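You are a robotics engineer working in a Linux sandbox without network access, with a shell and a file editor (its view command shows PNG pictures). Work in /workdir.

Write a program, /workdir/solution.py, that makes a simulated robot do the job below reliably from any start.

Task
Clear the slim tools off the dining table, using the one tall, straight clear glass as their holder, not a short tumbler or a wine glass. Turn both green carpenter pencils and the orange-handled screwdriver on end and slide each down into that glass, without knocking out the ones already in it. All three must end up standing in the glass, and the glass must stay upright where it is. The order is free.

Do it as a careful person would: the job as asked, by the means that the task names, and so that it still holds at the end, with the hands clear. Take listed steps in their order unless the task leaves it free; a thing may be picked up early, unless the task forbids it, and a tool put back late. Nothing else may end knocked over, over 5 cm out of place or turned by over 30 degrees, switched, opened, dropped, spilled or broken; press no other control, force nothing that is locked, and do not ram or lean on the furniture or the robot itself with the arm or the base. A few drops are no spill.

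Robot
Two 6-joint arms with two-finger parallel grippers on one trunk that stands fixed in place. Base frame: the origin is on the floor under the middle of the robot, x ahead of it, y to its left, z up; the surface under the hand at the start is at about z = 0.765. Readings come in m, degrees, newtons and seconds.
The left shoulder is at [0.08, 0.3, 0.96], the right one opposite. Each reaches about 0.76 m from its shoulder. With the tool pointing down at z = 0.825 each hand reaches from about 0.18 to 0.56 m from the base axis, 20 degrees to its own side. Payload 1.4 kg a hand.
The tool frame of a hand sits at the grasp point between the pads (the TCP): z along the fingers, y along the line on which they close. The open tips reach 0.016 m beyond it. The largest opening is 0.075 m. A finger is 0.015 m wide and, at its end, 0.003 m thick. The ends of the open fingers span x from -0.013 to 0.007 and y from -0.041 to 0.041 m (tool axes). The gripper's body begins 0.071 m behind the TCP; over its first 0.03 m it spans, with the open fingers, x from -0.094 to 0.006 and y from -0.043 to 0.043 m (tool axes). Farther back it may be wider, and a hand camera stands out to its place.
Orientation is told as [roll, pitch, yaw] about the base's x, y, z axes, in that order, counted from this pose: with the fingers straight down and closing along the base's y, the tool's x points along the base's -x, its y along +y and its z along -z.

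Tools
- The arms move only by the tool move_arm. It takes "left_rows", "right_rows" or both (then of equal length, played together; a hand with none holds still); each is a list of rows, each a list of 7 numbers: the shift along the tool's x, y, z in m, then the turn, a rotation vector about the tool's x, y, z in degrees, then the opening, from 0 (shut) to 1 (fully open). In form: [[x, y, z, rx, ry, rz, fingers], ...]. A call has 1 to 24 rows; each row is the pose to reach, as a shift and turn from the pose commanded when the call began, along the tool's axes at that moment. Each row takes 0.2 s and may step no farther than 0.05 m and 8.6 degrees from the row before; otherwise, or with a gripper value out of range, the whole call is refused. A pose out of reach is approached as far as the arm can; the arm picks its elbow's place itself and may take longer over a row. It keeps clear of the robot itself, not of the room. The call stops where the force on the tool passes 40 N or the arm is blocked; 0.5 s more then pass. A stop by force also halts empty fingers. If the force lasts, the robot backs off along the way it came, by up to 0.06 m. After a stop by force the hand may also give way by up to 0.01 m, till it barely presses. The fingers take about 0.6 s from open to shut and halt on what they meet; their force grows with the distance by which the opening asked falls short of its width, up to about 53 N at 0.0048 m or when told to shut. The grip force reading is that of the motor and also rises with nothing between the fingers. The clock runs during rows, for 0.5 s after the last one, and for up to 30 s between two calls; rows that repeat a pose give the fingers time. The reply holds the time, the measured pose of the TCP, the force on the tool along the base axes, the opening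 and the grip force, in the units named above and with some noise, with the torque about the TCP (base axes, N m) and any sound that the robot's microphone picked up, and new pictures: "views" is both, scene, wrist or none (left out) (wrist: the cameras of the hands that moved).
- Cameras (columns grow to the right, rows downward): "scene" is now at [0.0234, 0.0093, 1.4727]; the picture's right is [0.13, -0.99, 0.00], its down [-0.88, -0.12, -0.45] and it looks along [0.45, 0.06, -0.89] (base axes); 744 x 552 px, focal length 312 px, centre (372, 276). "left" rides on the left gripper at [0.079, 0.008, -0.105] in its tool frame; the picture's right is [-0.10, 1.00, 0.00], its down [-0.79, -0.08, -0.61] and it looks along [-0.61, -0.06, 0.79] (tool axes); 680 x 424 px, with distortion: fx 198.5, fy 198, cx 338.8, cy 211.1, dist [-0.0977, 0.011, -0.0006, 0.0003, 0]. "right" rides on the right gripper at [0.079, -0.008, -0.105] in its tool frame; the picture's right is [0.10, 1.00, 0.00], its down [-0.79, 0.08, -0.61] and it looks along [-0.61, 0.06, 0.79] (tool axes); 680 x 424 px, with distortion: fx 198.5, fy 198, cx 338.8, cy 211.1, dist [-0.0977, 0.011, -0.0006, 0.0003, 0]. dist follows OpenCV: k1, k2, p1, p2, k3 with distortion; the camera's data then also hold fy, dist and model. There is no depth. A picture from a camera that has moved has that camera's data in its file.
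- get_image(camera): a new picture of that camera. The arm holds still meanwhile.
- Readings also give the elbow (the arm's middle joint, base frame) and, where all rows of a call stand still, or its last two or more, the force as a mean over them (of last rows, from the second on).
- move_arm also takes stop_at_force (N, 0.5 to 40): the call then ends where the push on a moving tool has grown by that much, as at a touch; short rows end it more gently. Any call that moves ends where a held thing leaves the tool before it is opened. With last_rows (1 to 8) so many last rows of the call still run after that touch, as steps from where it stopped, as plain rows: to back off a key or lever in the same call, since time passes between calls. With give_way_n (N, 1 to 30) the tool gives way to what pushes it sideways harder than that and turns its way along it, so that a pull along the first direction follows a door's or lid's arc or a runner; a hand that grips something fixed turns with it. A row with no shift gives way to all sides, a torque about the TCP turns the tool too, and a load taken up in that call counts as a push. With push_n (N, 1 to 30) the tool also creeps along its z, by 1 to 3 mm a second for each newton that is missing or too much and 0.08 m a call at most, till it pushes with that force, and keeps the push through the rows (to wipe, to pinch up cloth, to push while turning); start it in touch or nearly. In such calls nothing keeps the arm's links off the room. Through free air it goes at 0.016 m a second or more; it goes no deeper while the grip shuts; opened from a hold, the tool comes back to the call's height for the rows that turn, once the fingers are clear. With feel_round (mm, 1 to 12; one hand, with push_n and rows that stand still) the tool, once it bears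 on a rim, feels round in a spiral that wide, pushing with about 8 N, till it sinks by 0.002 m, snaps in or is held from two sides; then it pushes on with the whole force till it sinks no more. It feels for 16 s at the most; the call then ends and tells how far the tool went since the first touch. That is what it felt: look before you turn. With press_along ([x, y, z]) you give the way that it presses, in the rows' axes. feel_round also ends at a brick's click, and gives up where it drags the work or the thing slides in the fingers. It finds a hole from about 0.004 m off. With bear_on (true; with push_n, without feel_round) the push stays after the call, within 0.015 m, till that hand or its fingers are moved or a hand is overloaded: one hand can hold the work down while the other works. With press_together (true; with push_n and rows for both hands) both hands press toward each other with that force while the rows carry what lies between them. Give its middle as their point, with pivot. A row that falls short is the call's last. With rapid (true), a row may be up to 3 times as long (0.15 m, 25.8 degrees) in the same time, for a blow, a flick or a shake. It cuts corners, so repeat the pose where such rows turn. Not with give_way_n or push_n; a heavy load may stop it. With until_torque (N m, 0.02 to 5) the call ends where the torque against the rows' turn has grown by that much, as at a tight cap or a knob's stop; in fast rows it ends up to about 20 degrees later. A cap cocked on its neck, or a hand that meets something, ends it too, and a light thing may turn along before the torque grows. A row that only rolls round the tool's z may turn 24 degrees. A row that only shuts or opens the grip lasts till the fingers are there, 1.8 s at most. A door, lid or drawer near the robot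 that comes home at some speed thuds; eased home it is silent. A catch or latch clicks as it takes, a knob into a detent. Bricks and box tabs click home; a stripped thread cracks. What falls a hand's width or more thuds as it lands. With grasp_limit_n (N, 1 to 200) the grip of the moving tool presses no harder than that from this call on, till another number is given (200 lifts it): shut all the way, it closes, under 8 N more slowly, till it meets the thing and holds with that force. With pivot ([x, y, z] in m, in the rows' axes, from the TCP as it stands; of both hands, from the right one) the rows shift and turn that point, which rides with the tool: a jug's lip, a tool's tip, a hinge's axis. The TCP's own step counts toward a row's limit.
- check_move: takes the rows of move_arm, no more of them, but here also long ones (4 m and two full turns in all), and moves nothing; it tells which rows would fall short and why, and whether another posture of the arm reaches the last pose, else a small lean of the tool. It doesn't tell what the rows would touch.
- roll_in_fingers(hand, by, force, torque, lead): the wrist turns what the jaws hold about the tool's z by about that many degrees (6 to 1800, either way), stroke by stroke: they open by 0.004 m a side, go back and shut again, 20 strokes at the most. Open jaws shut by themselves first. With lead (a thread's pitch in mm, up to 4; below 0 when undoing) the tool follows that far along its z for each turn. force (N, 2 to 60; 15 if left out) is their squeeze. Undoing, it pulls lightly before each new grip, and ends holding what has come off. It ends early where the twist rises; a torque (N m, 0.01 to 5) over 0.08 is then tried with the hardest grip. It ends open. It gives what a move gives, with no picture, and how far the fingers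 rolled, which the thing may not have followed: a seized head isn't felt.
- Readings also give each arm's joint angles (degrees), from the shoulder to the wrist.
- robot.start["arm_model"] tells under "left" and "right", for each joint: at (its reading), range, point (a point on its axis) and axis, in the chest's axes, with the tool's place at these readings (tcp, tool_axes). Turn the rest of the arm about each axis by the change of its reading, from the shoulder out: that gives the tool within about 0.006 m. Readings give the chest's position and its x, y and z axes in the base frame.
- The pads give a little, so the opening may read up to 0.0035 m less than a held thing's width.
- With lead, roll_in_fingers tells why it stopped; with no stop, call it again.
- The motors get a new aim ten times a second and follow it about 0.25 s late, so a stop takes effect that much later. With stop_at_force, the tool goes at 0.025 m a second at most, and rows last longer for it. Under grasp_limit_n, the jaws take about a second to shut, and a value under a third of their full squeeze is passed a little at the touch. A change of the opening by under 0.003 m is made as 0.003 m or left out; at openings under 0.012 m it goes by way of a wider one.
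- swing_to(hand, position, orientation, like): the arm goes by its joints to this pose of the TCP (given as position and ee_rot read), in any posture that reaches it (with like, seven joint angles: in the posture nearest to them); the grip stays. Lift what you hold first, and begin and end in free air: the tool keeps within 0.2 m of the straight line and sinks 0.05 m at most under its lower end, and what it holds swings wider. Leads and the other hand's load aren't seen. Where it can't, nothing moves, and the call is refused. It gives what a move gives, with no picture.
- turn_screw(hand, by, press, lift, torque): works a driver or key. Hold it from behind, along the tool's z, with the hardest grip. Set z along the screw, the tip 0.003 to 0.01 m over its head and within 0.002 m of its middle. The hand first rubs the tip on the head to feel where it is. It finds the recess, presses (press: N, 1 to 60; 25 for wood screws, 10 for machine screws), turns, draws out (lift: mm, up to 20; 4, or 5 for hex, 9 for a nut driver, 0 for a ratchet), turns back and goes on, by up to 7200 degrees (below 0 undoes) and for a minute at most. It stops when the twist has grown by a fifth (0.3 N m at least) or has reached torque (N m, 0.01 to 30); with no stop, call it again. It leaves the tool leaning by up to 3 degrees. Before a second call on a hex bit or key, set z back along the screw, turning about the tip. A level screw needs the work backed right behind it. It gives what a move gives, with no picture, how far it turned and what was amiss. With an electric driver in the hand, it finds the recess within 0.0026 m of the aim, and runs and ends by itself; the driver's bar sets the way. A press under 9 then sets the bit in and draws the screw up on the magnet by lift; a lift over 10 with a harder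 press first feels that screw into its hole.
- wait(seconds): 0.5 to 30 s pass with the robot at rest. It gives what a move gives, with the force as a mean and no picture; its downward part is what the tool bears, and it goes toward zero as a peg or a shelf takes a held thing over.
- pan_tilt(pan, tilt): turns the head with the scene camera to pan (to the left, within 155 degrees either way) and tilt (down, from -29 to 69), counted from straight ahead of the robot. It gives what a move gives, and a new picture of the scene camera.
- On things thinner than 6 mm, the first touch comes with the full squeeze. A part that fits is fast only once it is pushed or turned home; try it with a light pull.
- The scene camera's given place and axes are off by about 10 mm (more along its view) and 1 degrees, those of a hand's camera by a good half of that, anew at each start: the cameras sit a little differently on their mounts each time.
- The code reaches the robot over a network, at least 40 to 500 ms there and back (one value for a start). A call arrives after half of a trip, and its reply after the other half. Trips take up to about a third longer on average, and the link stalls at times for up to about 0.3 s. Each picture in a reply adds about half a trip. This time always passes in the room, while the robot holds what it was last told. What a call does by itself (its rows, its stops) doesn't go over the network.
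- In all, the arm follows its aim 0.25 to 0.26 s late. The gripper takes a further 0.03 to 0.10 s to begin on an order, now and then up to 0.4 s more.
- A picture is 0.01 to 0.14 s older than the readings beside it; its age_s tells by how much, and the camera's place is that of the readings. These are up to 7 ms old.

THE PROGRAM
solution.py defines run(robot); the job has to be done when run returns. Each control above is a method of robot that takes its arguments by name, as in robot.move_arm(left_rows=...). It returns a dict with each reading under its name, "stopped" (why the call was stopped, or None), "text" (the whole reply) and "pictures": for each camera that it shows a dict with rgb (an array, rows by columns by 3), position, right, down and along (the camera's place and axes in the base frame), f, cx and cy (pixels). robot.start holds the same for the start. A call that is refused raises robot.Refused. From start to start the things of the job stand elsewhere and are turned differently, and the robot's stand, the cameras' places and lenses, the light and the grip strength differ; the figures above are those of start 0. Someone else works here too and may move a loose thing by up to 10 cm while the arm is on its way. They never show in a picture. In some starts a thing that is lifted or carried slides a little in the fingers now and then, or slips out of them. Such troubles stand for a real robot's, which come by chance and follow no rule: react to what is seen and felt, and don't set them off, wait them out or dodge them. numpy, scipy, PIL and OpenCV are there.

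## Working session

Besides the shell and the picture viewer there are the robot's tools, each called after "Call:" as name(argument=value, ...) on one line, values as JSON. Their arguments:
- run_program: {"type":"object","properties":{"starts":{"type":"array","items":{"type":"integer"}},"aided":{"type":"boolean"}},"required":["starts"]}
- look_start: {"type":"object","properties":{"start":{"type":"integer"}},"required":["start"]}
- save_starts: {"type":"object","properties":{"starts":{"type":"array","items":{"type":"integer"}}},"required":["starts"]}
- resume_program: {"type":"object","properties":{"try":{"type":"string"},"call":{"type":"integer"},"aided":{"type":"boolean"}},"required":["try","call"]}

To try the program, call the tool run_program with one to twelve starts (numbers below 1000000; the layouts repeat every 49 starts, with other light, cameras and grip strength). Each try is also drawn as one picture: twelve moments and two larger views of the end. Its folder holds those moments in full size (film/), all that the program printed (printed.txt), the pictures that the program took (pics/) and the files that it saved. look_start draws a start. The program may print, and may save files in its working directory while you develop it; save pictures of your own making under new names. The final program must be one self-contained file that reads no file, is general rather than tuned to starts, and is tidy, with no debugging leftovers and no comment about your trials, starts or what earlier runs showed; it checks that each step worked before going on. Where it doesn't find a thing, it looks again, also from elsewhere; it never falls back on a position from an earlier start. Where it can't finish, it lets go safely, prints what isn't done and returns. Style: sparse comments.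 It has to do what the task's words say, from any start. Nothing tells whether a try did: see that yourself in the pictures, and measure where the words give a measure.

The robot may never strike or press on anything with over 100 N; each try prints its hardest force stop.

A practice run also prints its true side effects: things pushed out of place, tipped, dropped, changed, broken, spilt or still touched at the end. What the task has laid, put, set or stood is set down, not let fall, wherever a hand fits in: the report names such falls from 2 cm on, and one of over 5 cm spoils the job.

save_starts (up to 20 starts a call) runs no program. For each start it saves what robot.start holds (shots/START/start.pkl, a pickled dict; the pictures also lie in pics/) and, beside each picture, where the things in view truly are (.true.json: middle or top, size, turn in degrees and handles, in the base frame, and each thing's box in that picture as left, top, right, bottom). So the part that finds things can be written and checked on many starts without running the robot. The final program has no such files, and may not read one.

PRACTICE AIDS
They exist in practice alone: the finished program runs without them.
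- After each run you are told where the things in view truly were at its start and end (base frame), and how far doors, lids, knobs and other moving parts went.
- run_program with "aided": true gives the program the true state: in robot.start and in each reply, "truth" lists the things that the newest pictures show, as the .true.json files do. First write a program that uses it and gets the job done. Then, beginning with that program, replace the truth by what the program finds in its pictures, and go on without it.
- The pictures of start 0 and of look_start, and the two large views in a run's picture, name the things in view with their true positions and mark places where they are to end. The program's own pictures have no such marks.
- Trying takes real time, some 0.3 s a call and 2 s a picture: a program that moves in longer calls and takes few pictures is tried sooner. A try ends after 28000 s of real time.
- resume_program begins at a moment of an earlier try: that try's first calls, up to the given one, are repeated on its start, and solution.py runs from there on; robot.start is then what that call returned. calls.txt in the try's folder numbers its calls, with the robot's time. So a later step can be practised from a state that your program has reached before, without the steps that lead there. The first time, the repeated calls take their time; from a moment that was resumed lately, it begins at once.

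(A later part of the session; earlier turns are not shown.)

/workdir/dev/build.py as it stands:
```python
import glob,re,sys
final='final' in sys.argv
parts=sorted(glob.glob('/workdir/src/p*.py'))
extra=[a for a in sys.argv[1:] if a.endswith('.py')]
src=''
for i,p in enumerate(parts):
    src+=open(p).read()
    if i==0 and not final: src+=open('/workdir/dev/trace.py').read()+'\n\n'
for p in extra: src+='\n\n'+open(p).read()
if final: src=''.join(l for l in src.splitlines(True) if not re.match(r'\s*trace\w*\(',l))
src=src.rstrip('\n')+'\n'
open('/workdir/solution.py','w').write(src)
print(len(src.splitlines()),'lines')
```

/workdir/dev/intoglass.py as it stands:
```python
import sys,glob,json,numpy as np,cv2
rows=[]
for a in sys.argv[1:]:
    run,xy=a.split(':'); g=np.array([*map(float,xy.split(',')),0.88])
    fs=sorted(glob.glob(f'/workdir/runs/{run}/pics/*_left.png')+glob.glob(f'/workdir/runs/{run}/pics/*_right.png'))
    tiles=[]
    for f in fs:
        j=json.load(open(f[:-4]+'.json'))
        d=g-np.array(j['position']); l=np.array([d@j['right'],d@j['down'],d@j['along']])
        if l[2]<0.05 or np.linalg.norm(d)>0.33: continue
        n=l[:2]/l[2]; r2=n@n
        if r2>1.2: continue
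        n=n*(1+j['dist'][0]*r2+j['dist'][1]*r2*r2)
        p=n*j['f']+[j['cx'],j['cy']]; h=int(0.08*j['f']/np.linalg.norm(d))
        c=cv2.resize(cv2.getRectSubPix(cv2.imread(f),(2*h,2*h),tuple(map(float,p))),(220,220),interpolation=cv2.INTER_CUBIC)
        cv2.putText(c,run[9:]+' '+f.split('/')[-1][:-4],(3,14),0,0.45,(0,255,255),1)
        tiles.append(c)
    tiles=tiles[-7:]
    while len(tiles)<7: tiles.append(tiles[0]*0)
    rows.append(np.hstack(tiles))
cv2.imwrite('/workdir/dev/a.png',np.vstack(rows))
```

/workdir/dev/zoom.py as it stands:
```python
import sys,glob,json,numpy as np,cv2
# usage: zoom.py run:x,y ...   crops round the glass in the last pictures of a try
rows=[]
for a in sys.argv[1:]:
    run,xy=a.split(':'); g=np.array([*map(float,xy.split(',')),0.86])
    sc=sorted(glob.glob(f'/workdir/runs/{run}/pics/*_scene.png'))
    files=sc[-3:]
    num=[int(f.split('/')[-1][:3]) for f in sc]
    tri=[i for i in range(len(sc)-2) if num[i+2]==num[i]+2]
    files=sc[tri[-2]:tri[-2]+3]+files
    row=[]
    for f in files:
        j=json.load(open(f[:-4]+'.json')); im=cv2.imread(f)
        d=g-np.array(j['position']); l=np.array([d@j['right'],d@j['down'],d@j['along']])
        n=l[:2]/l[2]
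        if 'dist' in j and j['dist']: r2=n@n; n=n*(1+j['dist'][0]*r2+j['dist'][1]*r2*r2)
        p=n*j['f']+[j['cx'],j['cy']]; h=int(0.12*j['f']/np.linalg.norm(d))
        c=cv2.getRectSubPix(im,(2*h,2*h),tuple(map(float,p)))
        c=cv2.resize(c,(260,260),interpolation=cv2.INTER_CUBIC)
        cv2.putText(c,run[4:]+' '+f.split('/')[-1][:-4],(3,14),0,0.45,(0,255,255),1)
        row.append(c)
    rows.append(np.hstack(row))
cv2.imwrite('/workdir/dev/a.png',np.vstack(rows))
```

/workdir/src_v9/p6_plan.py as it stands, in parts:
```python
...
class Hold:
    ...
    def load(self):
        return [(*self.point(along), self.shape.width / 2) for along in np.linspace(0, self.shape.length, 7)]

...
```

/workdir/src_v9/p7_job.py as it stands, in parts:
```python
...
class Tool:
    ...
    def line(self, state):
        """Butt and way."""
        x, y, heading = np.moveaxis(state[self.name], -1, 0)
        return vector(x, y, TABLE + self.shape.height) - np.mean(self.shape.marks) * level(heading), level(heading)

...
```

Call:
run_program(starts=[612306,343103,245906,500072,815633,761832,231218,950985,221278,276110,388910,571831])

```text
start 612306: the program ran to its end; ended at 617 s after 290 calls; force stops 0; side effects: none; picture: runs/048_start612306/film.png
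truly, at the start (base frame, m): carpenter pencil middle [0.57, -0.048, 0.768], turned 26.0 degrees; tall glass middle [0.481, 0.089, 0.84], turned 64.0 degrees; carpenter pencil middle [0.783, -0.216, 0.768], turned -165.0 degrees; cross screwdriver middle [0.476, 0.279, 0.78], turned -30.0 degrees; blue-rimmed plate middle [0.661, 0.449, 0.786], turned 134.0 degrees; blue-rimmed plate middle [0.66, 0.449, 0.78], turned 136.0 degrees; blue-rimmed plate middle [0.66, 0.449, 0.773], turned 136.0 degrees
truly, at the end (base frame, m): carpenter pencil middle [0.477, 0.078, 0.846], turned -5.0 degrees; tall glass middle [0.481, 0.089, 0.84], turned 64.0 degrees; carpenter pencil middle [0.492, 0.086, 0.847], turned -180.0 degrees; cross screwdriver middle [0.475, 0.1, 0.878], turned 12.0 degrees
All three stand in the glass.

start 343103: the program ran to its end; ended at 428 s after 212 calls; force stops 0; side effects: none; picture: runs/048_start343103/film.png
truly, at the start (base frame, m): carpenter pencil middle [0.313, -0.059, 0.768], turned 135.0 degrees; tall glass middle [0.334, 0.164, 0.84], turned -38.0 degrees; carpenter pencil middle [0.422, -0.152, 0.768], turned 4.0 degrees; cross screwdriver middle [0.37, 0.32, 0.78], turned 2.0 degrees; vegetable oil bottle middle [0.6, -0.586, 0.905], turned 101.0 degrees; elderflower bottle middle [0.6, -0.674, 0.918], turned 109.0 degrees; blue-rimmed plate middle [0.785, 0.1, 0.786], turned 89.0 degrees; blue-rimmed plate middle [0.784, 0.1, 0.78], turned 91.0 degrees
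truly, at the end (base frame, m): carpenter pencil middle [0.336, 0.178, 0.847], turned -88.0 degrees; tall glass middle [0.334, 0.164, 0.84], turned -38.0 degrees; carpenter pencil middle [0.341, 0.163, 0.847], turned -174.0 degrees; cross screwdriver middle [0.326, 0.165, 0.876], turned -70.0 degrees
All three stand in the glass.

start 245906: the program ran to its end; ended at 528 s after 227 calls; force stops 0; side effects: none; picture: runs/048_start245906/film.png
truly, at the start (base frame, m): carpenter pencil middle [0.475, -0.067, 0.768], turned -45.0 degrees; tall glass middle [0.517, 0.063, 0.84], turned -30.0 degrees; carpenter pencil middle [0.292, -0.197, 0.768], turned 170.0 degrees; cross screwdriver middle [0.738, 0.25, 0.78], turned 160.0 degrees; vegetable oil bottle middle [0.328, -0.52, 0.905], turned 56.0 degrees; elderflower bottle middle [0.266, -0.583, 0.918], turned 64.0 degrees; lid middle [0.266, -0.583, 1.06], turned 64.0 degrees; bottle tray middle [0.233, -0.615, 0.775], turned 45.0 degrees; wine glass middle [0.51, -0.675, 0.852], turned 48.0 degrees; condiment bottle middle [0.204, -0.645, 0.885], turned 40.0 degrees; lid middle [0.204, -0.645, 0.996], turned 40.0 degrees; tumbler middle [0.647, -0.632, 0.813], turned 51.0 degrees; tumbler middle [0.715, -0.572, 0.813], turned 51.0 degrees; wine glass middle [0.451, -0.733, 0.852], turned 47.0 degrees; tumbler middle [0.779, -0.505, 0.813], turned 47.0 degrees
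truly, at the end (base frame, m): carpenter pencil middle [0.515, 0.072, 0.847], turned -22.0 degrees; tall glass middle [0.517, 0.063, 0.84], turned -30.0 degrees; cross screwdriver middle [0.503, 0.055, 0.879], turned -152.0 degrees; lid middle [0.328, -0.52, 1.036], turned 56.0 degrees; lid middle [0.266, -0.583, 1.06], turned 64.0 degrees
All three stand in the glass.

start 500072: the program ran to its end; ended at 459 s after 228 calls; force stops 0; side effects: none; picture: runs/048_start500072/film.png
truly, at the start (base frame, m): carpenter pencil middle [0.385, -0.407, 0.768], turned -163.0 degrees; tall glass middle [0.326, -0.211, 0.84], turned 55.0 degrees; carpenter pencil middle [0.442, -0.562, 0.768], turned -111.0 degrees; cross screwdriver middle [0.498, -0.042, 0.78], turned -171.0 degrees; vegetable oil bottle middle [0.6, -0.586, 0.905], turned 101.0 degrees; lid middle [0.6, -0.586, 1.036], turned 101.0 degrees; elderflower bottle middle [0.6, -0.674, 0.918], turned 109.0 degrees; blue-rimmed plate middle [0.785, 0.1, 0.786], turned 89.0 degrees; blue-rimmed plate middle [0.784, 0.1, 0.78], turned 91.0 degrees
truly, at the end (base frame, m): carpenter pencil middle [0.333, -0.21, 0.847], turned -133.0 degrees; tall glass middle [0.326, -0.211, 0.84], turned 55.0 degrees; carpenter pencil middle [0.331, -0.2, 0.847], turned -113.0 degrees; cross screwdriver middle [0.325, -0.217, 0.879], turned 137.0 degrees
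Setback: the pencil is no longer where it was
All three stand in the glass.

start 815633: the program ran to its end; ended at 750 s after 358 calls; force stops 0; side effects: none; picture: runs/048_start815633/film.png
truly, at the start (base frame, m): carpenter pencil middle [0.336, 0.129, 0.768], turned 19.0 degrees; tall glass middle [0.318, 0.24, 0.84], turned -39.0 degrees; carpenter pencil middle [0.567, 0.122, 0.768], turned 73.0 degrees; cross screwdriver middle [0.207, 0.518, 0.78], turned -5.0 degrees; blue-rimmed plate middle [0.414, 0.697, 0.786], turned 134.0 degrees; blue-rimmed plate middle [0.413, 0.696, 0.78], turned 136.0 degrees; blue-rimmed plate middle [0.413, 0.697, 0.773], turned 136.0 degrees; tumbler middle [0.687, 0.602, 0.813], turned 136.0 degrees; tumbler middle [0.753, 0.532, 0.813], turned 137.0 degrees; vegetable oil bottle middle [0.768, 0.081, 0.905], turned 146.0 degrees
truly, at the end (base frame, m): carpenter pencil middle [0.319, 0.248, 0.847], turned -2.0 degrees; tall glass middle [0.326, 0.24, 0.84], turned -47.0 degrees; carpenter pencil middle [0.331, 0.242, 0.847], turned -1.0 degrees; cross screwdriver middle [0.336, 0.233, 0.886], turned 68.0 degrees
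Setback: the pencil is not in the fingers
Setback: the right arm was stopped: stopped in row 6 (right hand): the held thing left the tool; the commanded pose is now the measured one
All three stand in the glass.

start 761832: the program ran to its end; ended at 478 s after 231 calls; force stops 0; side effects: none; picture: runs/048_start761832/film.png
truly, at the start (base frame, m): carpenter pencil middle [0.233, -0.13, 0.768], turned -102.0 degrees; tall glass middle [0.321, -0.195, 0.84], turned -148.0 degrees; carpenter pencil middle [0.225, -0.384, 0.768], turned 123.0 degrees; cross screwdriver middle [0.526, 0.05, 0.78], turned 171.0 degrees; blue-rimmed plate middle [0.626, -0.414, 0.786], turned 44.0 degrees; blue-rimmed plate middle [0.625, -0.413, 0.78], turned 46.0 degrees; blue-rimmed plate middle [0.626, -0.413, 0.773], turned 46.0 degrees; tumbler middle [0.531, -0.687, 0.813], turned 46.0 degrees
truly, at the end (base frame, m): carpenter pencil middle [0.319, -0.189, 0.847], turned -137.0 degrees; tall glass middle [0.321, -0.195, 0.84], turned -148.0 degrees; carpenter pencil middle [0.326, -0.185, 0.847], turned -113.0 degrees; cross screwdriver middle [0.314, -0.195, 0.877], turned -45.0 degrees
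All three stand in the glass.

start 231218: the program ran to its end; ended at 1193 s after 663 calls; force stops 0; side effects: none; picture: runs/048_start231218/film.png
truly, at the start (base frame, m): carpenter pencil middle [0.552, -0.097, 0.768], turned 165.0 degrees; tall glass middle [0.703, -0.019, 0.84], turned -32.0 degrees; carpenter pencil middle [0.543, -0.401, 0.768], turned 114.0 degrees; cross screwdriver middle [0.498, 0.351, 0.78], turned -35.0 degrees; vegetable oil bottle middle [0.6, -0.536, 0.905], turned 101.0 degrees; lid middle [0.6, -0.536, 1.036], turned 101.0 degrees; elderflower bottle middle [0.6, -0.624, 0.918], turned 109.0 degrees; lid middle [0.6, -0.624, 1.06], turned 109.0 degrees; blue-rimmed plate middle [0.785, 0.15, 0.786], turned 89.0 degrees; blue-rimmed plate middle [0.784, 0.15, 0.78], turned 91.0 degrees; blue-rimmed plate middle [0.784, 0.151, 0.773], turned 91.0 degrees; bottle tray middle [0.6, -0.67, 0.775], turned 90.0 degrees
truly, at the end (base frame, m): tall glass middle [0.703, -0.019, 0.84], turned -32.0 degrees; carpenter pencil middle [0.7, -0.027, 0.846], turned 120.0 degrees; cross screwdriver middle [0.692, -0.019, 0.879], turned 1.0 degrees
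Setback: the pencil cannot be brought to the glass as it is held
Setback: the pencil cannot be brought to the glass as it is held
Setback: the pencil cannot be brought to the glass as it is held
Setback: the right hand cannot reach there
Setback: the pencil did not slide down
Setback: the pencil did not slide down
Setback: the left arm was stopped: stopped in row 4 (left hand): the held thing left the tool; the commanded pose is now the measured one
Setback: the left arm was stopped: stopped in row 5 (left hand): the held thing left the tool; the commanded pose is now the measured one
Setback: the screwdriver cannot be brought to the glass as it is held
Setback: the screwdriver cannot be brought to the glass as it is held
Setback: the screwdriver cannot be brought to the glass as it is held
Setback: the screwdriver cannot be brought to the glass as it is held
Setback: the screwdriver cannot be brought to the glass as it is held
Setback: the screwdriver cannot be brought to the glass as it is held
Setback: the left arm was stopped: stopped in row 3 (left hand): the held thing left the tool; the commanded pose is now the measured one
Setback: the screwdriver cannot be brought to the glass as it is held
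Setback: the screwdriver cannot be brought to the glass as it is held
Setback: the screwdriver cannot be brought to the glass as it is held
Setback: the screwdriver or the glass is not in sight
Setback: the screwdriver or the glass is not in sight
Setback: the screwdriver did not slide down
Setback: the right arm was stopped: stopped in row 5 (right hand): the held thing left the tool; the commanded pose is now the measured one
All three stand in the glass.

start 950985: the program ran to its end; ended at 559 s after 262 calls; force stops 0; side effects: none; picture: runs/048_start950985/film.png
truly, at the start (base frame, m): carpenter pencil middle [0.215, -0.35, 0.768], turned -27.0 degrees; tall glass middle [0.301, -0.188, 0.84], turned -39.0 degrees; carpenter pencil middle [0.087, -0.51, 0.768], turned -3.0 degrees; cross screwdriver middle [0.474, -0.158, 0.78], turned -79.0 degrees; blue-rimmed plate middle [0.697, -0.414, 0.786], turned 44.0 degrees; blue-rimmed plate middle [0.696, -0.413, 0.78], turned 46.0 degrees; blue-rimmed plate middle [0.697, -0.413, 0.773], turned 46.0 degrees; tumbler middle [0.602, -0.687, 0.813], turned 46.0 degrees
truly, at the end (base frame, m): carpenter pencil middle [0.296, -0.183, 0.847], turned 53.0 degrees; tall glass middle [0.301, -0.188, 0.84], turned -39.0 degrees; carpenter pencil middle [0.307, -0.18, 0.847], turned -118.0 degrees; cross screwdriver middle [0.292, -0.195, 0.878], turned -51.0 degrees
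Setback: the right arm was stopped: stopped in row 5 (right hand): the held thing left the tool; the commanded pose is now the measured one
Setback: the right arm was stopped: stopped in row 5 (right hand): the held thing left the tool; the commanded pose is now the measured one
Setback: the right arm was stopped: stopped in row 5 (right hand): the held thing left the tool; the commanded pose is now the measured one
All three stand in the glass.

start 221278: the program ran to its end; ended at 518 s after 263 calls; force stops 0; side effects: none; picture: runs/048_start221278/film.png
truly, at the start (base frame, m): carpenter pencil middle [0.451, -0.358, 0.768], turned 179.0 degrees; tall glass middle [0.597, -0.172, 0.84], turned 138.0 degrees; carpenter pencil middle [0.432, -0.427, 0.768], turned 172.0 degrees; cross screwdriver middle [0.467, 0.02, 0.78], turned -1.0 degrees; vegetable oil bottle middle [0.6, -0.536, 0.905], turned 101.0 degrees; lid middle [0.6, -0.536, 1.036], turned 101.0 degrees; elderflower bottle middle [0.6, -0.624, 0.918], turned 109.0 degrees; lid middle [0.6, -0.624, 1.06], turned 109.0 degrees; blue-rimmed plate middle [0.785, 0.15, 0.786], turned 89.0 degrees; blue-rimmed plate middle [0.784, 0.15, 0.78], turned 91.0 degrees; blue-rimmed plate middle [0.784, 0.151, 0.773], turned 91.0 degrees; bottle tray middle [0.6, -0.67, 0.775], turned 90.0 degrees
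truly, at the end (base frame, m): carpenter pencil middle [0.608, -0.166, 0.847], turned -162.0 degrees; tall glass middle [0.597, -0.172, 0.84], turned 138.0 degrees; carpenter pencil middle [0.597, -0.168, 0.846], turned -71.0 degrees; cross screwdriver middle [0.587, -0.181, 0.878], turned -58.0 degrees
All three stand in the glass.

start 276110: the program ran to its end; ended at 491 s after 226 calls; force stops 0; side effects: none; picture: runs/048_start276110/film.png
truly, at the start (base frame, m): carpenter pencil middle [0.426, -0.093, 0.768], turned -23.0 degrees; tall glass middle [0.475, 0.075, 0.84], turned 123.0 degrees; carpenter pencil middle [0.348, -0.199, 0.768], turned 75.0 degrees; cross screwdriver middle [0.572, 0.21, 0.78], turned 24.0 degrees; vegetable oil bottle middle [0.328, -0.45, 0.905], turned 56.0 degrees; elderflower bottle middle [0.266, -0.512, 0.918], turned 64.0 degrees; bottle tray middle [0.233, -0.544, 0.775], turned 45.0 degrees; wine glass middle [0.51, -0.605, 0.852], turned 48.0 degrees; condiment bottle middle [0.204, -0.574, 0.885], turned 40.0 degrees; lid middle [0.204, -0.574, 0.996], turned 40.0 degrees; wine glass middle [0.451, -0.662, 0.852], turned 47.0 degrees; tumbler middle [0.647, -0.562, 0.813], turned 51.0 degrees; tumbler middle [0.715, -0.502, 0.813], turned 51.0 degrees; wine glass middle [0.569, -0.664, 0.852], turned 49.0 degrees; tumbler middle [0.779, -0.434, 0.813], turned 47.0 degrees; balsamic bottle middle [0.141, -0.636, 0.913], turned 35.0 degrees
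truly, at the end (base frame, m): carpenter pencil middle [0.48, 0.085, 0.847], turned -97.0 degrees; tall glass middle [0.475, 0.075, 0.84], turned 123.0 degrees; carpenter pencil middle [0.47, 0.08, 0.847], turned 73.0 degrees; cross screwdriver middle [0.468, 0.072, 0.877], turned -35.0 degrees; lid middle [0.328, -0.45, 1.036], turned 56.0 degrees; lid middle [0.266, -0.512, 1.06], turned 64.0 degrees
All three stand in the glass.

start 388910: the program ran to its end; ended at 695 s after 307 calls; force stops 0; side effects: none; picture: runs/048_start388910/film.png
truly, at the start (base frame, m): carpenter pencil middle [0.688, -0.053, 0.768], turned 55.0 degrees; tall glass middle [0.53, 0.034, 0.84], turned -102.0 degrees; carpenter pencil middle [0.729, -0.262, 0.768], turned 156.0 degrees; cross screwdriver middle [0.315, 0.319, 0.78], turned 3.0 degrees; blue-rimmed plate middle [0.661, 0.449, 0.786], turned 134.0 degrees; blue-rimmed plate middle [0.66, 0.449, 0.78], turned 136.0 degrees; blue-rimmed plate middle [0.66, 0.449, 0.773], turned 136.0 degrees
truly, at the end (base frame, m): carpenter pencil middle [0.537, 0.018, 0.848], turned 109.0 degrees; tall glass middle [0.53, 0.034, 0.84], turned -102.0 degrees; carpenter pencil middle [0.542, 0.03, 0.847], turned 168.0 degrees; cross screwdriver middle [0.519, 0.043, 0.879], turned -96.0 degrees
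Setback: the pencil is no longer where it was
All three stand in the glass.

start 571831: the program ran to its end; ended at 754 s after 316 calls; force stops 0; side effects: none; picture: runs/048_start571831/film.png
truly, at the start (base frame, m): carpenter pencil middle [0.094, -0.48, 0.768], turned 147.0 degrees; tall glass middle [0.224, -0.233, 0.84], turned 108.0 degrees; carpenter pencil middle [0.151, -0.575, 0.768], turned -132.0 degrees; cross screwdriver middle [0.409, -0.092, 0.78], turned 58.0 degrees; blue-rimmed plate middle [0.697, -0.414, 0.786], turned 44.0 degrees; blue-rimmed plate middle [0.696, -0.413, 0.78], turned 46.0 degrees; blue-rimmed plate middle [0.697, -0.413, 0.773], turned 46.0 degrees; tumbler middle [0.602, -0.687, 0.813], turned 46.0 degrees
truly, at the end (base frame, m): carpenter pencil middle [0.216, -0.243, 0.847], turned 162.0 degrees; tall glass middle [0.224, -0.233, 0.84], turned 108.0 degrees; carpenter pencil middle [0.229, -0.239, 0.848], turned -108.0 degrees; cross screwdriver middle [0.229, -0.22, 0.879], turned -53.0 degrees
Setback: the pencil is no longer where it was
All three stand in the glass.
```

```bash
cd /workdir; cmp solution.py dev/final_047.py && echo same; OMP_NUM_THREADS=1 python3 dev/zoom.py 048_start245906:0.517,0.063 048_start231218:0.703,-0.019 048_start815633:0.326,0.24; cp dev/a.png dev/b.png; OMP_NUM_THREADS=1 python3 dev/intoglass.py 048_start245906:0.517,0.063 048_start231218:0.703,-0.019 048_start815633:0.322,0.24
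```

```text
same
```

View /workdir/dev/b.png

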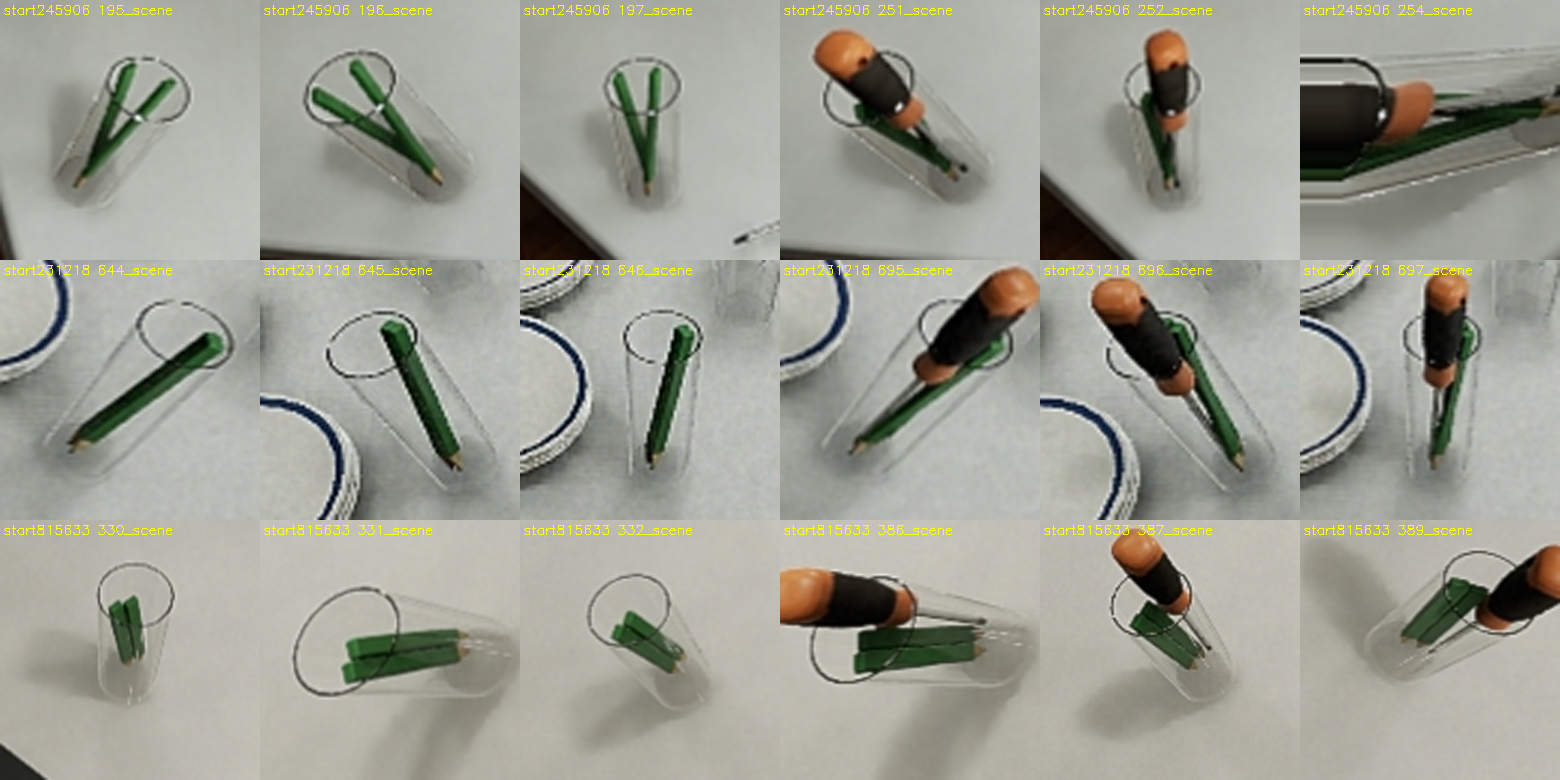

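View /workdir/dev/a.png

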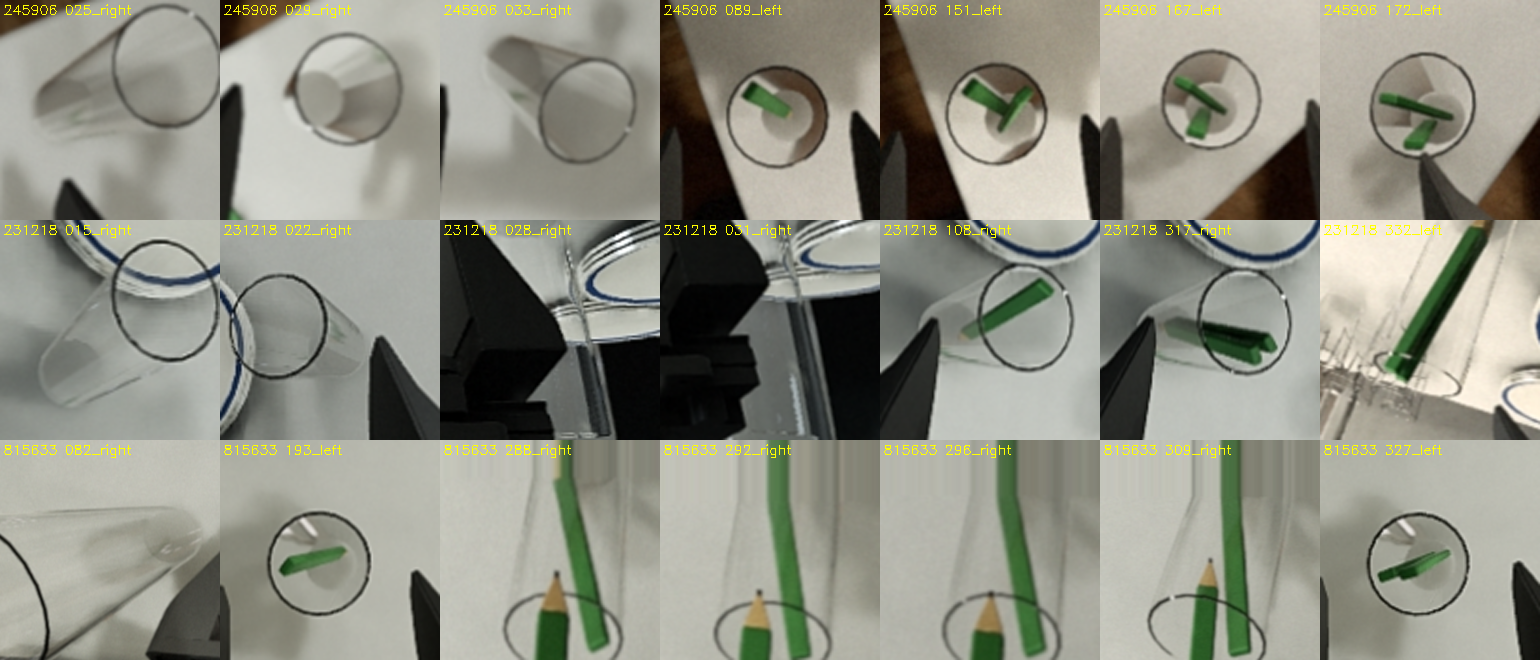

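View /workdir/runs/048_start815633/film.png

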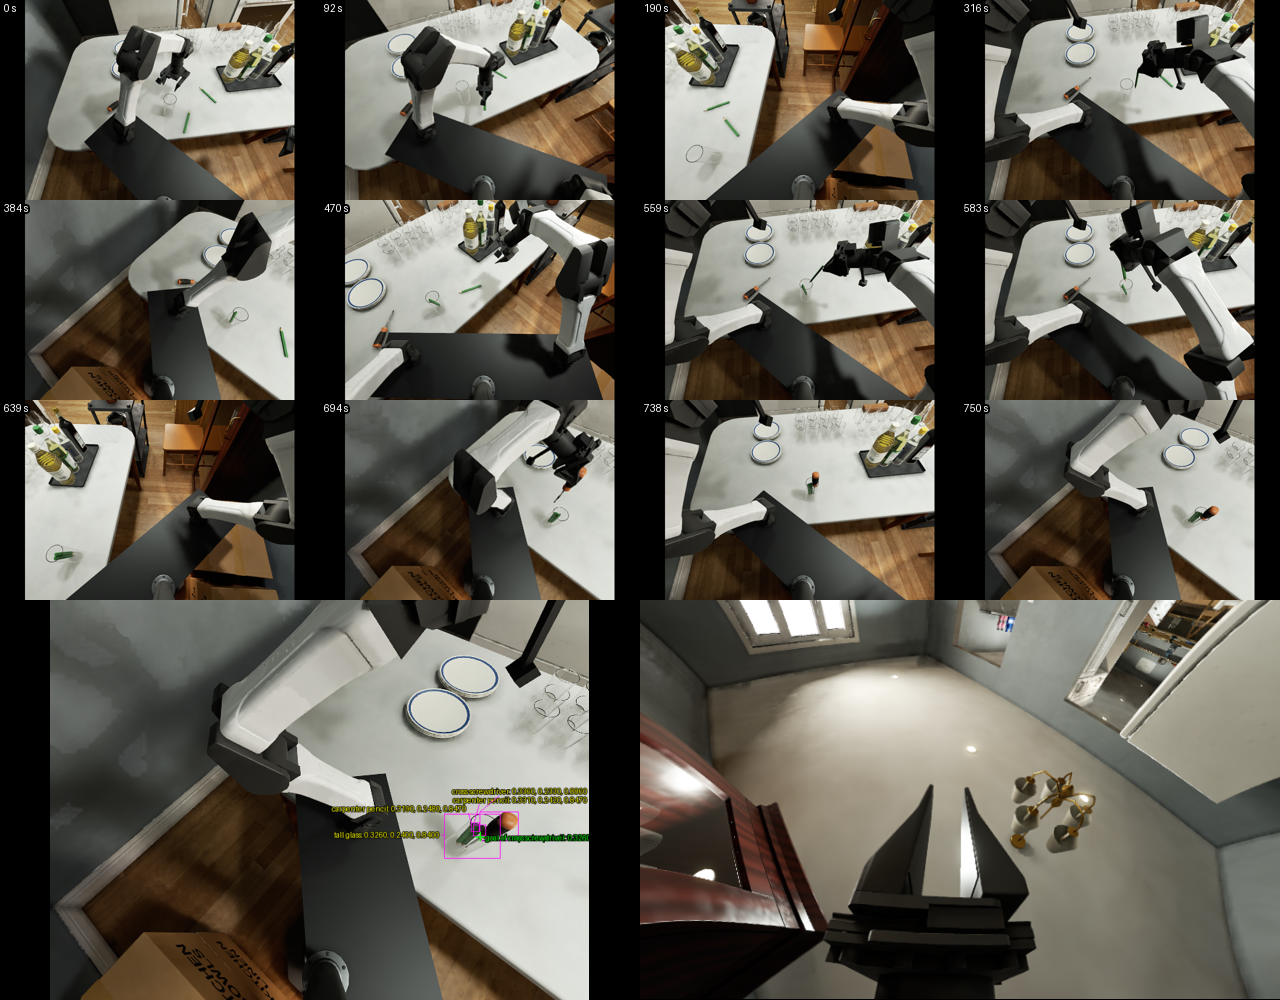

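```bash
cd /workdir; cat dev/nudge.py | head -40; cat dev/zoom.py; cat runs/048_start815633/printed.txt
```

```text
import sys,glob,pickle,re,numpy as np
for d in sorted(glob.glob('/workdir/runs/'+sys.argv[1]+'*/replies.pkl')):
    R=[]
    with open(d,'rb') as f:
        while True:
            try: R.append(pickle.load(f))
            except EOFError: break
    log=open(d.replace('replies.pkl','log.txt')).read()
    prev=None; out=[]
    for i,r in enumerate(R):
        for t in r.get('truth') or []:
            if t['name']=='tall glass':
                cur=(tuple(t['centre']),t.get('tilt'))
                if prev and cur!=prev and (cur[1] or np.linalg.norm(np.subtract(cur[0],prev[0]))>0.0015): out.append((i+1,(np.subtract(cur[0],prev[0])*1000).round(0)[:2].tolist(),cur[1]))
                prev=cur
    if out and len(out)<12:
        print(d.split('/')[3],out)
        c=out[0][0]
        ent=[m for m in re.findall(r'\[\s*(\d+)[^\]]*\]\s+(entry.*|standing.*|heading.*)',log) if int(m[0])<c]
        print('    ',re.sub(' +',' ',' | '.join(f'{a} {b}' for a,b in ent[-5:])))
        print('    ',re.sub(' +',' ',' | '.join(f'{a} {b}' for a,b in re.findall(r'\[\s*(\d+)[^\]]*\]\s+(down.*|RELEASE.*)',log) if c-3<=int(a)<=c+2)))
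        print('    ',re.sub(' +',' ',[b for a,b in re.findall(r'\[\s*(\d+)[^\]]*\]\s+(hold.*)',log) if int(a)<=c][-1])[:130], re.sub(' +',' ',[b for a,b in re.findall(r'\[\s*(\d+)[^\]]*\]\s+look both.*(glass \[.*)',log) if int(a)<=c][-1]))
import sys,glob,json,numpy as np,cv2
# usage: zoom.py run:x,y ...   crops round the glass in the last pictures of a try
rows=[]
for a in sys.argv[1:]:
    run,xy=a.split(':'); g=np.array([*map(float,xy.split(',')),0.86])
    sc=sorted(glob.glob(f'/workdir/runs/{run}/pics/*_scene.png'))
    files=sc[-3:]
    num=[int(f.split('/')[-1][:3]) for f in sc]
    tri=[i for i in range(len(sc)-2) if num[i+2]==num[i]+2]
    files=sc[tri[-2]:tri[-2]+3]+files
    row=[]
    for f in files:
        j=json.load(open(f[:-4]+'.json')); im=cv2.imread(f)
        d=g-np.array(j['position']); l=np.array([d@j['right'],d@j['down'],d@j['along']])
        n=l[:2]/l[2]
        if 'dist' in j and j['dist']: r2=n@n; n=n*(1+j['dist'][0]*r2+j['dist'][1]*r2*r2)
        p=n*j['f']+[j['cx'],j['cy']]; h=int(0.12*j['f']/np.linalg.norm(d))
        c=cv2.getRectSubPix(im,(2*h,2*h),tuple(map(float,p)))
        c=cv2.resize(c,(260,260),interpolation=cv2.INTER_CUBIC)
        cv2.putText(c,run[4:]+' '+f.split('/')[-1][:-4],(3,14),0,0.45,(0,255,255),1)
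        row.append(c)
    rows.append(np.hstack(row))
cv2.imwrite('/workdir/dev/a.png',np.vstack(rows))
Setback: the pencil is not in the fingers
Setback: the right arm was stopped: stopped in row 6 (right hand): the held thing left the tool; the commanded pose is now the measured one
All three stand in the glass.
```

```bash
cd /workdir; python3 - <<'E'
import glob,json,numpy as np,cv2
run='048_start815633'; g=np.array([0.32,0.24,0.88])
sc=sorted(glob.glob(f'runs/{run}/pics/*_scene.png'))
ims=[]
for f in sc:
    j=json.load(open(f[:-4]+'.json'))
    pan=np.degrees(np.arctan2(j['along'][1],j['along'][0]))
    if abs(pan-40)>6: continue
    im=cv2.imread(f); d=g-np.array(j['position']); l=np.array([d@j['right'],d@j['down'],d@j['along']])
    p=l[:2]/l[2]*j['f']+[j['cx'],j['cy']]
    c=cv2.resize(cv2.getRectSubPix(im,(70,70),tuple(map(float,p))),(175,175),interpolation=cv2.INTER_CUBIC)
    cv2.line(c,(87,0),(87,175),(0,0,255),1); cv2.line(c,(0,87),(175,87),(0,0,255),1)
    cv2.putText(c,f.split('/')[-1][:3]+' %.0f'%pan,(3,14),0,0.45,(0,255,255),1); ims.append(c)
ims=ims[-36:]
while len(ims)%9: ims.append(ims[0]*0)
cv2.imwrite('dev/a.png',np.vstack([np.hstack(ims[i:i+9]) for i in range(0,len(ims),9)]))
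E
ls runs/048_start815633/pics | grep png | tail -30 | tr '\n' ' '
```

```text
284_right.png 287_scene.png 288_right.png 291_scene.png 292_right.png 295_scene.png 296_right.png 299_scene.png 300_right.png 308_scene.png 309_right.png 327_left.png 330_scene.png 331_scene.png 332_scene.png 334_scene.png 337_scene.png 339_left.png 343_left.png 346_left.png 355_scene.png 356_left.png 359_scene.png 360_left.png 368_scene.png 369_left.png 385_scene.png 386_scene.png 387_scene.png 389_scene.png 
```

View /workdir/dev/a.png

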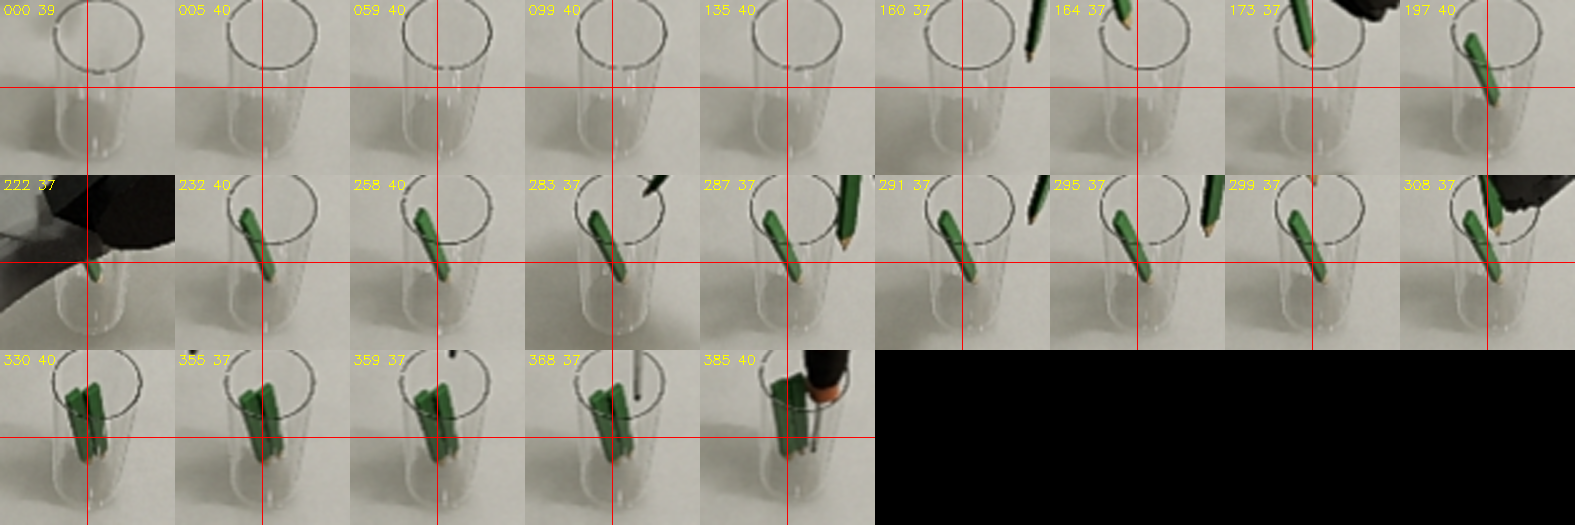

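```bash
cd /workdir; python3 dev/build.py
```

```text
1843 lines
```

Call:
run_program(starts=[231218])

```text
start 231218: the program ran to its end; ended at 848 s after 430 calls; force stops 0; side effects: none; picture: runs/049_start231218/film.png
truly, at the start (base frame, m): carpenter pencil middle [0.552, -0.097, 0.768], turned 165.0 degrees; tall glass middle [0.703, -0.019, 0.84], turned -32.0 degrees; carpenter pencil middle [0.543, -0.401, 0.768], turned 114.0 degrees; cross screwdriver middle [0.498, 0.351, 0.78], turned -35.0 degrees; vegetable oil bottle middle [0.6, -0.536, 0.905], turned 101.0 degrees; lid middle [0.6, -0.536, 1.036], turned 101.0 degrees; elderflower bottle middle [0.6, -0.624, 0.918], turned 109.0 degrees; lid middle [0.6, -0.624, 1.06], turned 109.0 degrees; blue-rimmed plate middle [0.785, 0.15, 0.786], turned 89.0 degrees; blue-rimmed plate middle [0.784, 0.15, 0.78], turned 91.0 degrees; blue-rimmed plate middle [0.784, 0.151, 0.773], turned 91.0 degrees; bottle tray middle [0.6, -0.67, 0.775], turned 90.0 degrees
truly, at the end (base frame, m): tall glass middle [0.703, -0.019, 0.84], turned -32.0 degrees; cross screwdriver middle [0.704, -0.022, 0.877], turned 83.0 degrees
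Setback: the pencil cannot be brought to the glass as it is held
Setback: the pencil cannot be brought to the glass as it is held
Setback: the pencil cannot be brought to the glass as it is held
Setback: the left arm was stopped: stopped in row 5 (left hand): the held thing left the tool; the commanded pose is now the measured one
Setback: the screwdriver cannot be brought to the glass as it is held
Setback: the screwdriver cannot be brought to the glass as it is held
Setback: the screwdriver cannot be brought to the glass as it is held
Setback: the screwdriver cannot be brought to the glass as it is held
Setback: the screwdriver cannot be brought to the glass as it is held
Setback: the screwdriver cannot be brought to the glass as it is held
Setback: the screwdriver cannot be brought to the glass as it is held
Setback: the screwdriver cannot be brought to the glass as it is held
Setback: the screwdriver cannot be brought to the glass as it is held
All three stand in the glass.
```

```bash
cd /workdir; cp dev/final_047.py solution.py; grep -E "PLAN|SETBACK|RELEASE|heading|hold |entry" runs/049_start231218/log.txt | sed -e 's/np.float64//g; s/Plan(cost=//; s/array//g' | awk '{k=$0; sub(/^\[[^]]*\]/,"",k); if(k!=p) print; p=k}' | cut -c1-190 | awk '/hold \[/{if(h++>1) next} !/hold \[/{h=0} {print}' | head -130
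```

```text
[  9   26.4] PLAN pencil 2 (4.830442925428796), hand='right', grip=Grip(at=0.065, side=1, tilt=-20, lean=0, skew=0, cost=0.3333333333333333), target=(([ 0.5072, -0.1856,  0.7685]), ([-0.3827
[ 17   57.4] PLAN pencil 2 (4.748163233451848), hand='right', grip=Grip(at=0.065, side=1, tilt=-20, lean=0, skew=0, cost=0.3333333333333333), target=(([ 0.5072, -0.1856,  0.7685]), ([-0.3827
[ 22   72.5] PLAN pencil 2 (4.604762098742423), hand='right', grip=Grip(at=0.065, side=1, tilt=-20, lean=0, skew=0, cost=0.3333333333333333), target=(([ 0.4902, -0.2102,  0.7685]), ([-0.7071
[ 32   90.3]    hold [ 67.6   4.9   0.  -20.    0. ] 
[ 37   97.3]    hold [ 67.3   6.1  -0.1 -20.3  -0.3] 
[ 46  116.0] PLAN pencil 4 (1.8384973723260565), hand='right', grip=Grip(at=0.014, side=1, tilt=10, lean=0, skew=0, cost=1), target=None)
[ 50  129.3] PLAN pencil 4 (1.8295145121973724), hand='right', grip=Grip(at=0.014, side=1, tilt=10, lean=0, skew=0, cost=1), target=None)
[ 60  144.9]    hold [12.9  2.9  0.  10.4  0. ] 
[ 61  146.5]    heading 45.0 0.8635
[ 66  156.8]    hold [ 7.6  4.7  0.2 34.8 -0.1] 
[ 66  156.8]    heading -180.0 inf
[ 66  156.8] SETBACK the pencil cannot be brought to the glass as it is held
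[ 67  158.6]    heading -180.0 inf
[ 67  158.6] SETBACK the pencil cannot be brought to the glass as it is held
[ 68  159.8]    heading -180.0 inf
[ 68  159.8] SETBACK the pencil cannot be brought to the glass as it is held
[ 74  172.4]    hold [ 7.9  4.4  0.6 34.7  0.1] 
[ 85  194.9] PLAN pencil 5 (2.2293046757787693), hand='right', grip=Grip(at=0.017, side=1, tilt=20, lean=0, skew=0, cost=0.4), target=None)
[ 89  207.4] PLAN pencil 5 (2.18809776497954), hand='right', grip=Grip(at=0.017, side=1, tilt=20, lean=0, skew=0, cost=0.4), target=None)
[ 99  224.3]    hold [16.4  3.7  0.  20.7  0. ] 
[100  225.9]    heading 22.5 2.8793
[105  235.8]    hold [13.7  5.1  0.1 20.8  0.1] 
[105  235.8]    heading 22.5 1.8252
[105  235.8]    entry [16.  7.] [5. 2.] 1.793
[109  241.1]    hold [12.6  5.5  0.1 21.8  0.1] 
[118  250.6]    hold [12.5  6.2  0.1 21.5  0.1] 
[125  258.0]    RELEASE at 13.6589
[137  285.9] PLAN pencil 1 (4.747712488016896), hand='right', grip=Grip(at=0.065, side=1, tilt=-35, lean=0, skew=0, cost=0.5833333333333334), target=(([ 0.3728, -0.5456,  0.7685]), ([0.3827,
[141  300.6] PLAN pencil 1 (4.8425828881373585), hand='right', grip=Grip(at=0.113, side=-1, tilt=20, lean=0, skew=0, cost=2.6), target=None)
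[152  322.0]    hold [ 114.4   -3.3    0.  -159.9    0. ] 
[153  323.6]    heading 30.0 1.9787
[158  334.9]    hold [ 114.4   -3.9    0.1 -161.1    0.1] 
[158  334.9]    heading 30.0 1.4906
[158  334.9]    entry [ 9. 15.] [-5.  9.] 3.8178
[162  339.7]    hold [ 114.4   -3.5   -0.1 -158.8    0.1] 
[176  354.5]    RELEASE at 31.7836
[188  382.6] PLAN screwdriver 3 (3.9323387868434794), hand='left', grip=Grip(at=0.055, side=-1, tilt=0, lean=0, skew=0, cost=0.0), target=(([0.441 , 0.4142, 0.7805]), ([ 0.3827, -0.9239,  0.
[196  415.8] PLAN screwdriver 3 (3.966796497232291), hand='left', grip=Grip(at=0.055, side=-1, tilt=0, lean=0, skew=0, cost=0.0), target=(([0.441 , 0.4142, 0.7805]), ([ 0.3827, -0.9239,  0. 
[199  428.3] PLAN screwdriver 3 (3.9677157027756396), hand='left', grip=Grip(at=0.055, side=-1, tilt=0, lean=0, skew=0, cost=0.0), target=(([0.441 , 0.4142, 0.7805]), ([ 0.3827, -0.9239,  0.
[210  447.4]    hold [ 55.5  13.4   0.  179.8   0. ] 
[215  454.1]    hold [ 54.2  13.8  -2.5 180.5   1. ] 
[227  477.0] PLAN screwdriver 6 (1.7842473104583778), hand='left', grip=Grip(at=0.05, side=1, tilt=-5, lean=0, skew=0, cost=1.0), target=None)
[231  489.6] PLAN screwdriver 6 (1.7823927251203742), hand='left', grip=Grip(at=0.05, side=1, tilt=-5, lean=0, skew=0, cost=1.0), target=None)
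[244  509.4]    hold [ 50.6 -18.9   0.   -4.9   0. ] 
[245  511.5] SETBACK the left arm was stopped: stopped in row 5 (left hand): the held thing left the tool; the commanded pose is now the measured one
[252  527.5] PLAN screwdriver 7 (1.7467409335525543), hand='left', grip=Grip(at=0.05, side=1, tilt=5, lean=0, skew=0, cost=0.6666666666666666), target=None)
[256  540.4] PLAN screwdriver 7 (1.7495745370077804), hand='left', grip=Grip(at=0.05, side=1, tilt=5, lean=0, skew=0, cost=0.6666666666666666), target=None)
[269  560.3]    hold [ 49.3 -17.6   0.    5.2   0. ] 
[270  561.9]    heading -180.0 inf
[270  561.9] SETBACK the screwdriver cannot be brought to the glass as it is held
[271  563.0]    heading -180.0 inf
[271  563.0] SETBACK the screwdriver cannot be brought to the glass as it is held
[272  564.2]    heading -180.0 inf
[272  564.2] SETBACK the screwdriver cannot be brought to the glass as it is held
[277  573.9]    hold [ 49.4 -17.3   0.1   2.7  -0.2] 
[291  600.1] PLAN screwdriver 8 (1.7145260550245687), hand='left', grip=Grip(at=0.05, side=1, tilt=5, lean=0, skew=0, cost=0.6666666666666666), target=None)
[296  613.9] PLAN screwdriver 8 (1.7106004683217595), hand='left', grip=Grip(at=0.05, side=1, tilt=5, lean=0, skew=0, cost=0.6666666666666666), target=None)
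[310  634.0]    hold [ 49.5 -19.4   0.    4.9   0. ] 
[311  635.6]    heading -180.0 inf
[311  635.6] SETBACK the screwdriver cannot be brought to the glass as it is held
[312  636.8]    heading -180.0 inf
[312  636.8] SETBACK the screwdriver cannot be brought to the glass as it is held
[313  638.0]    heading -180.0 inf
[313  638.0] SETBACK the screwdriver cannot be brought to the glass as it is held
[318  646.6]    hold [ 51.4 -18.    0.3   6.    0.3] 
[333  673.8] PLAN screwdriver 9 (1.7424445918976106), hand='left', grip=Grip(at=0.05, side=1, tilt=-5, lean=0, skew=0, cost=1.0), target=None)
[338  688.2] PLAN screwdriver 9 (1.742453490928841), hand='left', grip=Grip(at=0.05, side=1, tilt=-5, lean=0, skew=0, cost=1.0), target=None)
[353  709.8]    hold [ 51.1 -22.9   0.   -5.    0. ] 
[354  711.4]    heading -30.0 0.8156
[359  724.2]    hold [ 63.2 -23.9   1.3   6.5   2.9] 
[359  724.2]    heading -180.0 inf
[359  724.2] SETBACK the screwdriver cannot be brought to the glass as it is held
[360  726.1]    heading -180.0 inf
[360  726.1] SETBACK the screwdriver cannot be brought to the glass as it is held
[361  727.2]    heading -180.0 inf
[361  727.2] SETBACK the screwdriver cannot be brought to the glass as it is held
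[367  740.0]    hold [ 45.6 -23.2   0.6   0.4  -2.7] 
[380  764.8] PLAN screwdriver 10 (1.288537994599204), hand='right', grip=Grip(at=0.05, side=1, tilt=5, lean=0, skew=0, cost=0.6666666666666666), target=None)
[384  776.0] PLAN screwdriver 10 (1.28435767250572), hand='right', grip=Grip(at=0.05, side=1, tilt=5, lean=0, skew=0, cost=0.6666666666666666), target=None)
[395  793.6]    hold [ 48.5 -11.    0.    5.1   0. ] 
[396  795.2]    heading 45.0 0.6535
[400  803.1]    hold [47.1 -8.   0.4 11.2 -0.7] 
[400  803.1]    heading 37.5 0.683
[400  803.1]    entry [ 7. 16.] [4. 9.] 3.5668
[404  809.6]    hold [47.7 -6.1  0.9  9.9 -1.6] 
[414  821.2]    hold [47.3 -5.3  0.9 10.8 -2. ] 
[423  831.4]    RELEASE at -4.9454
```

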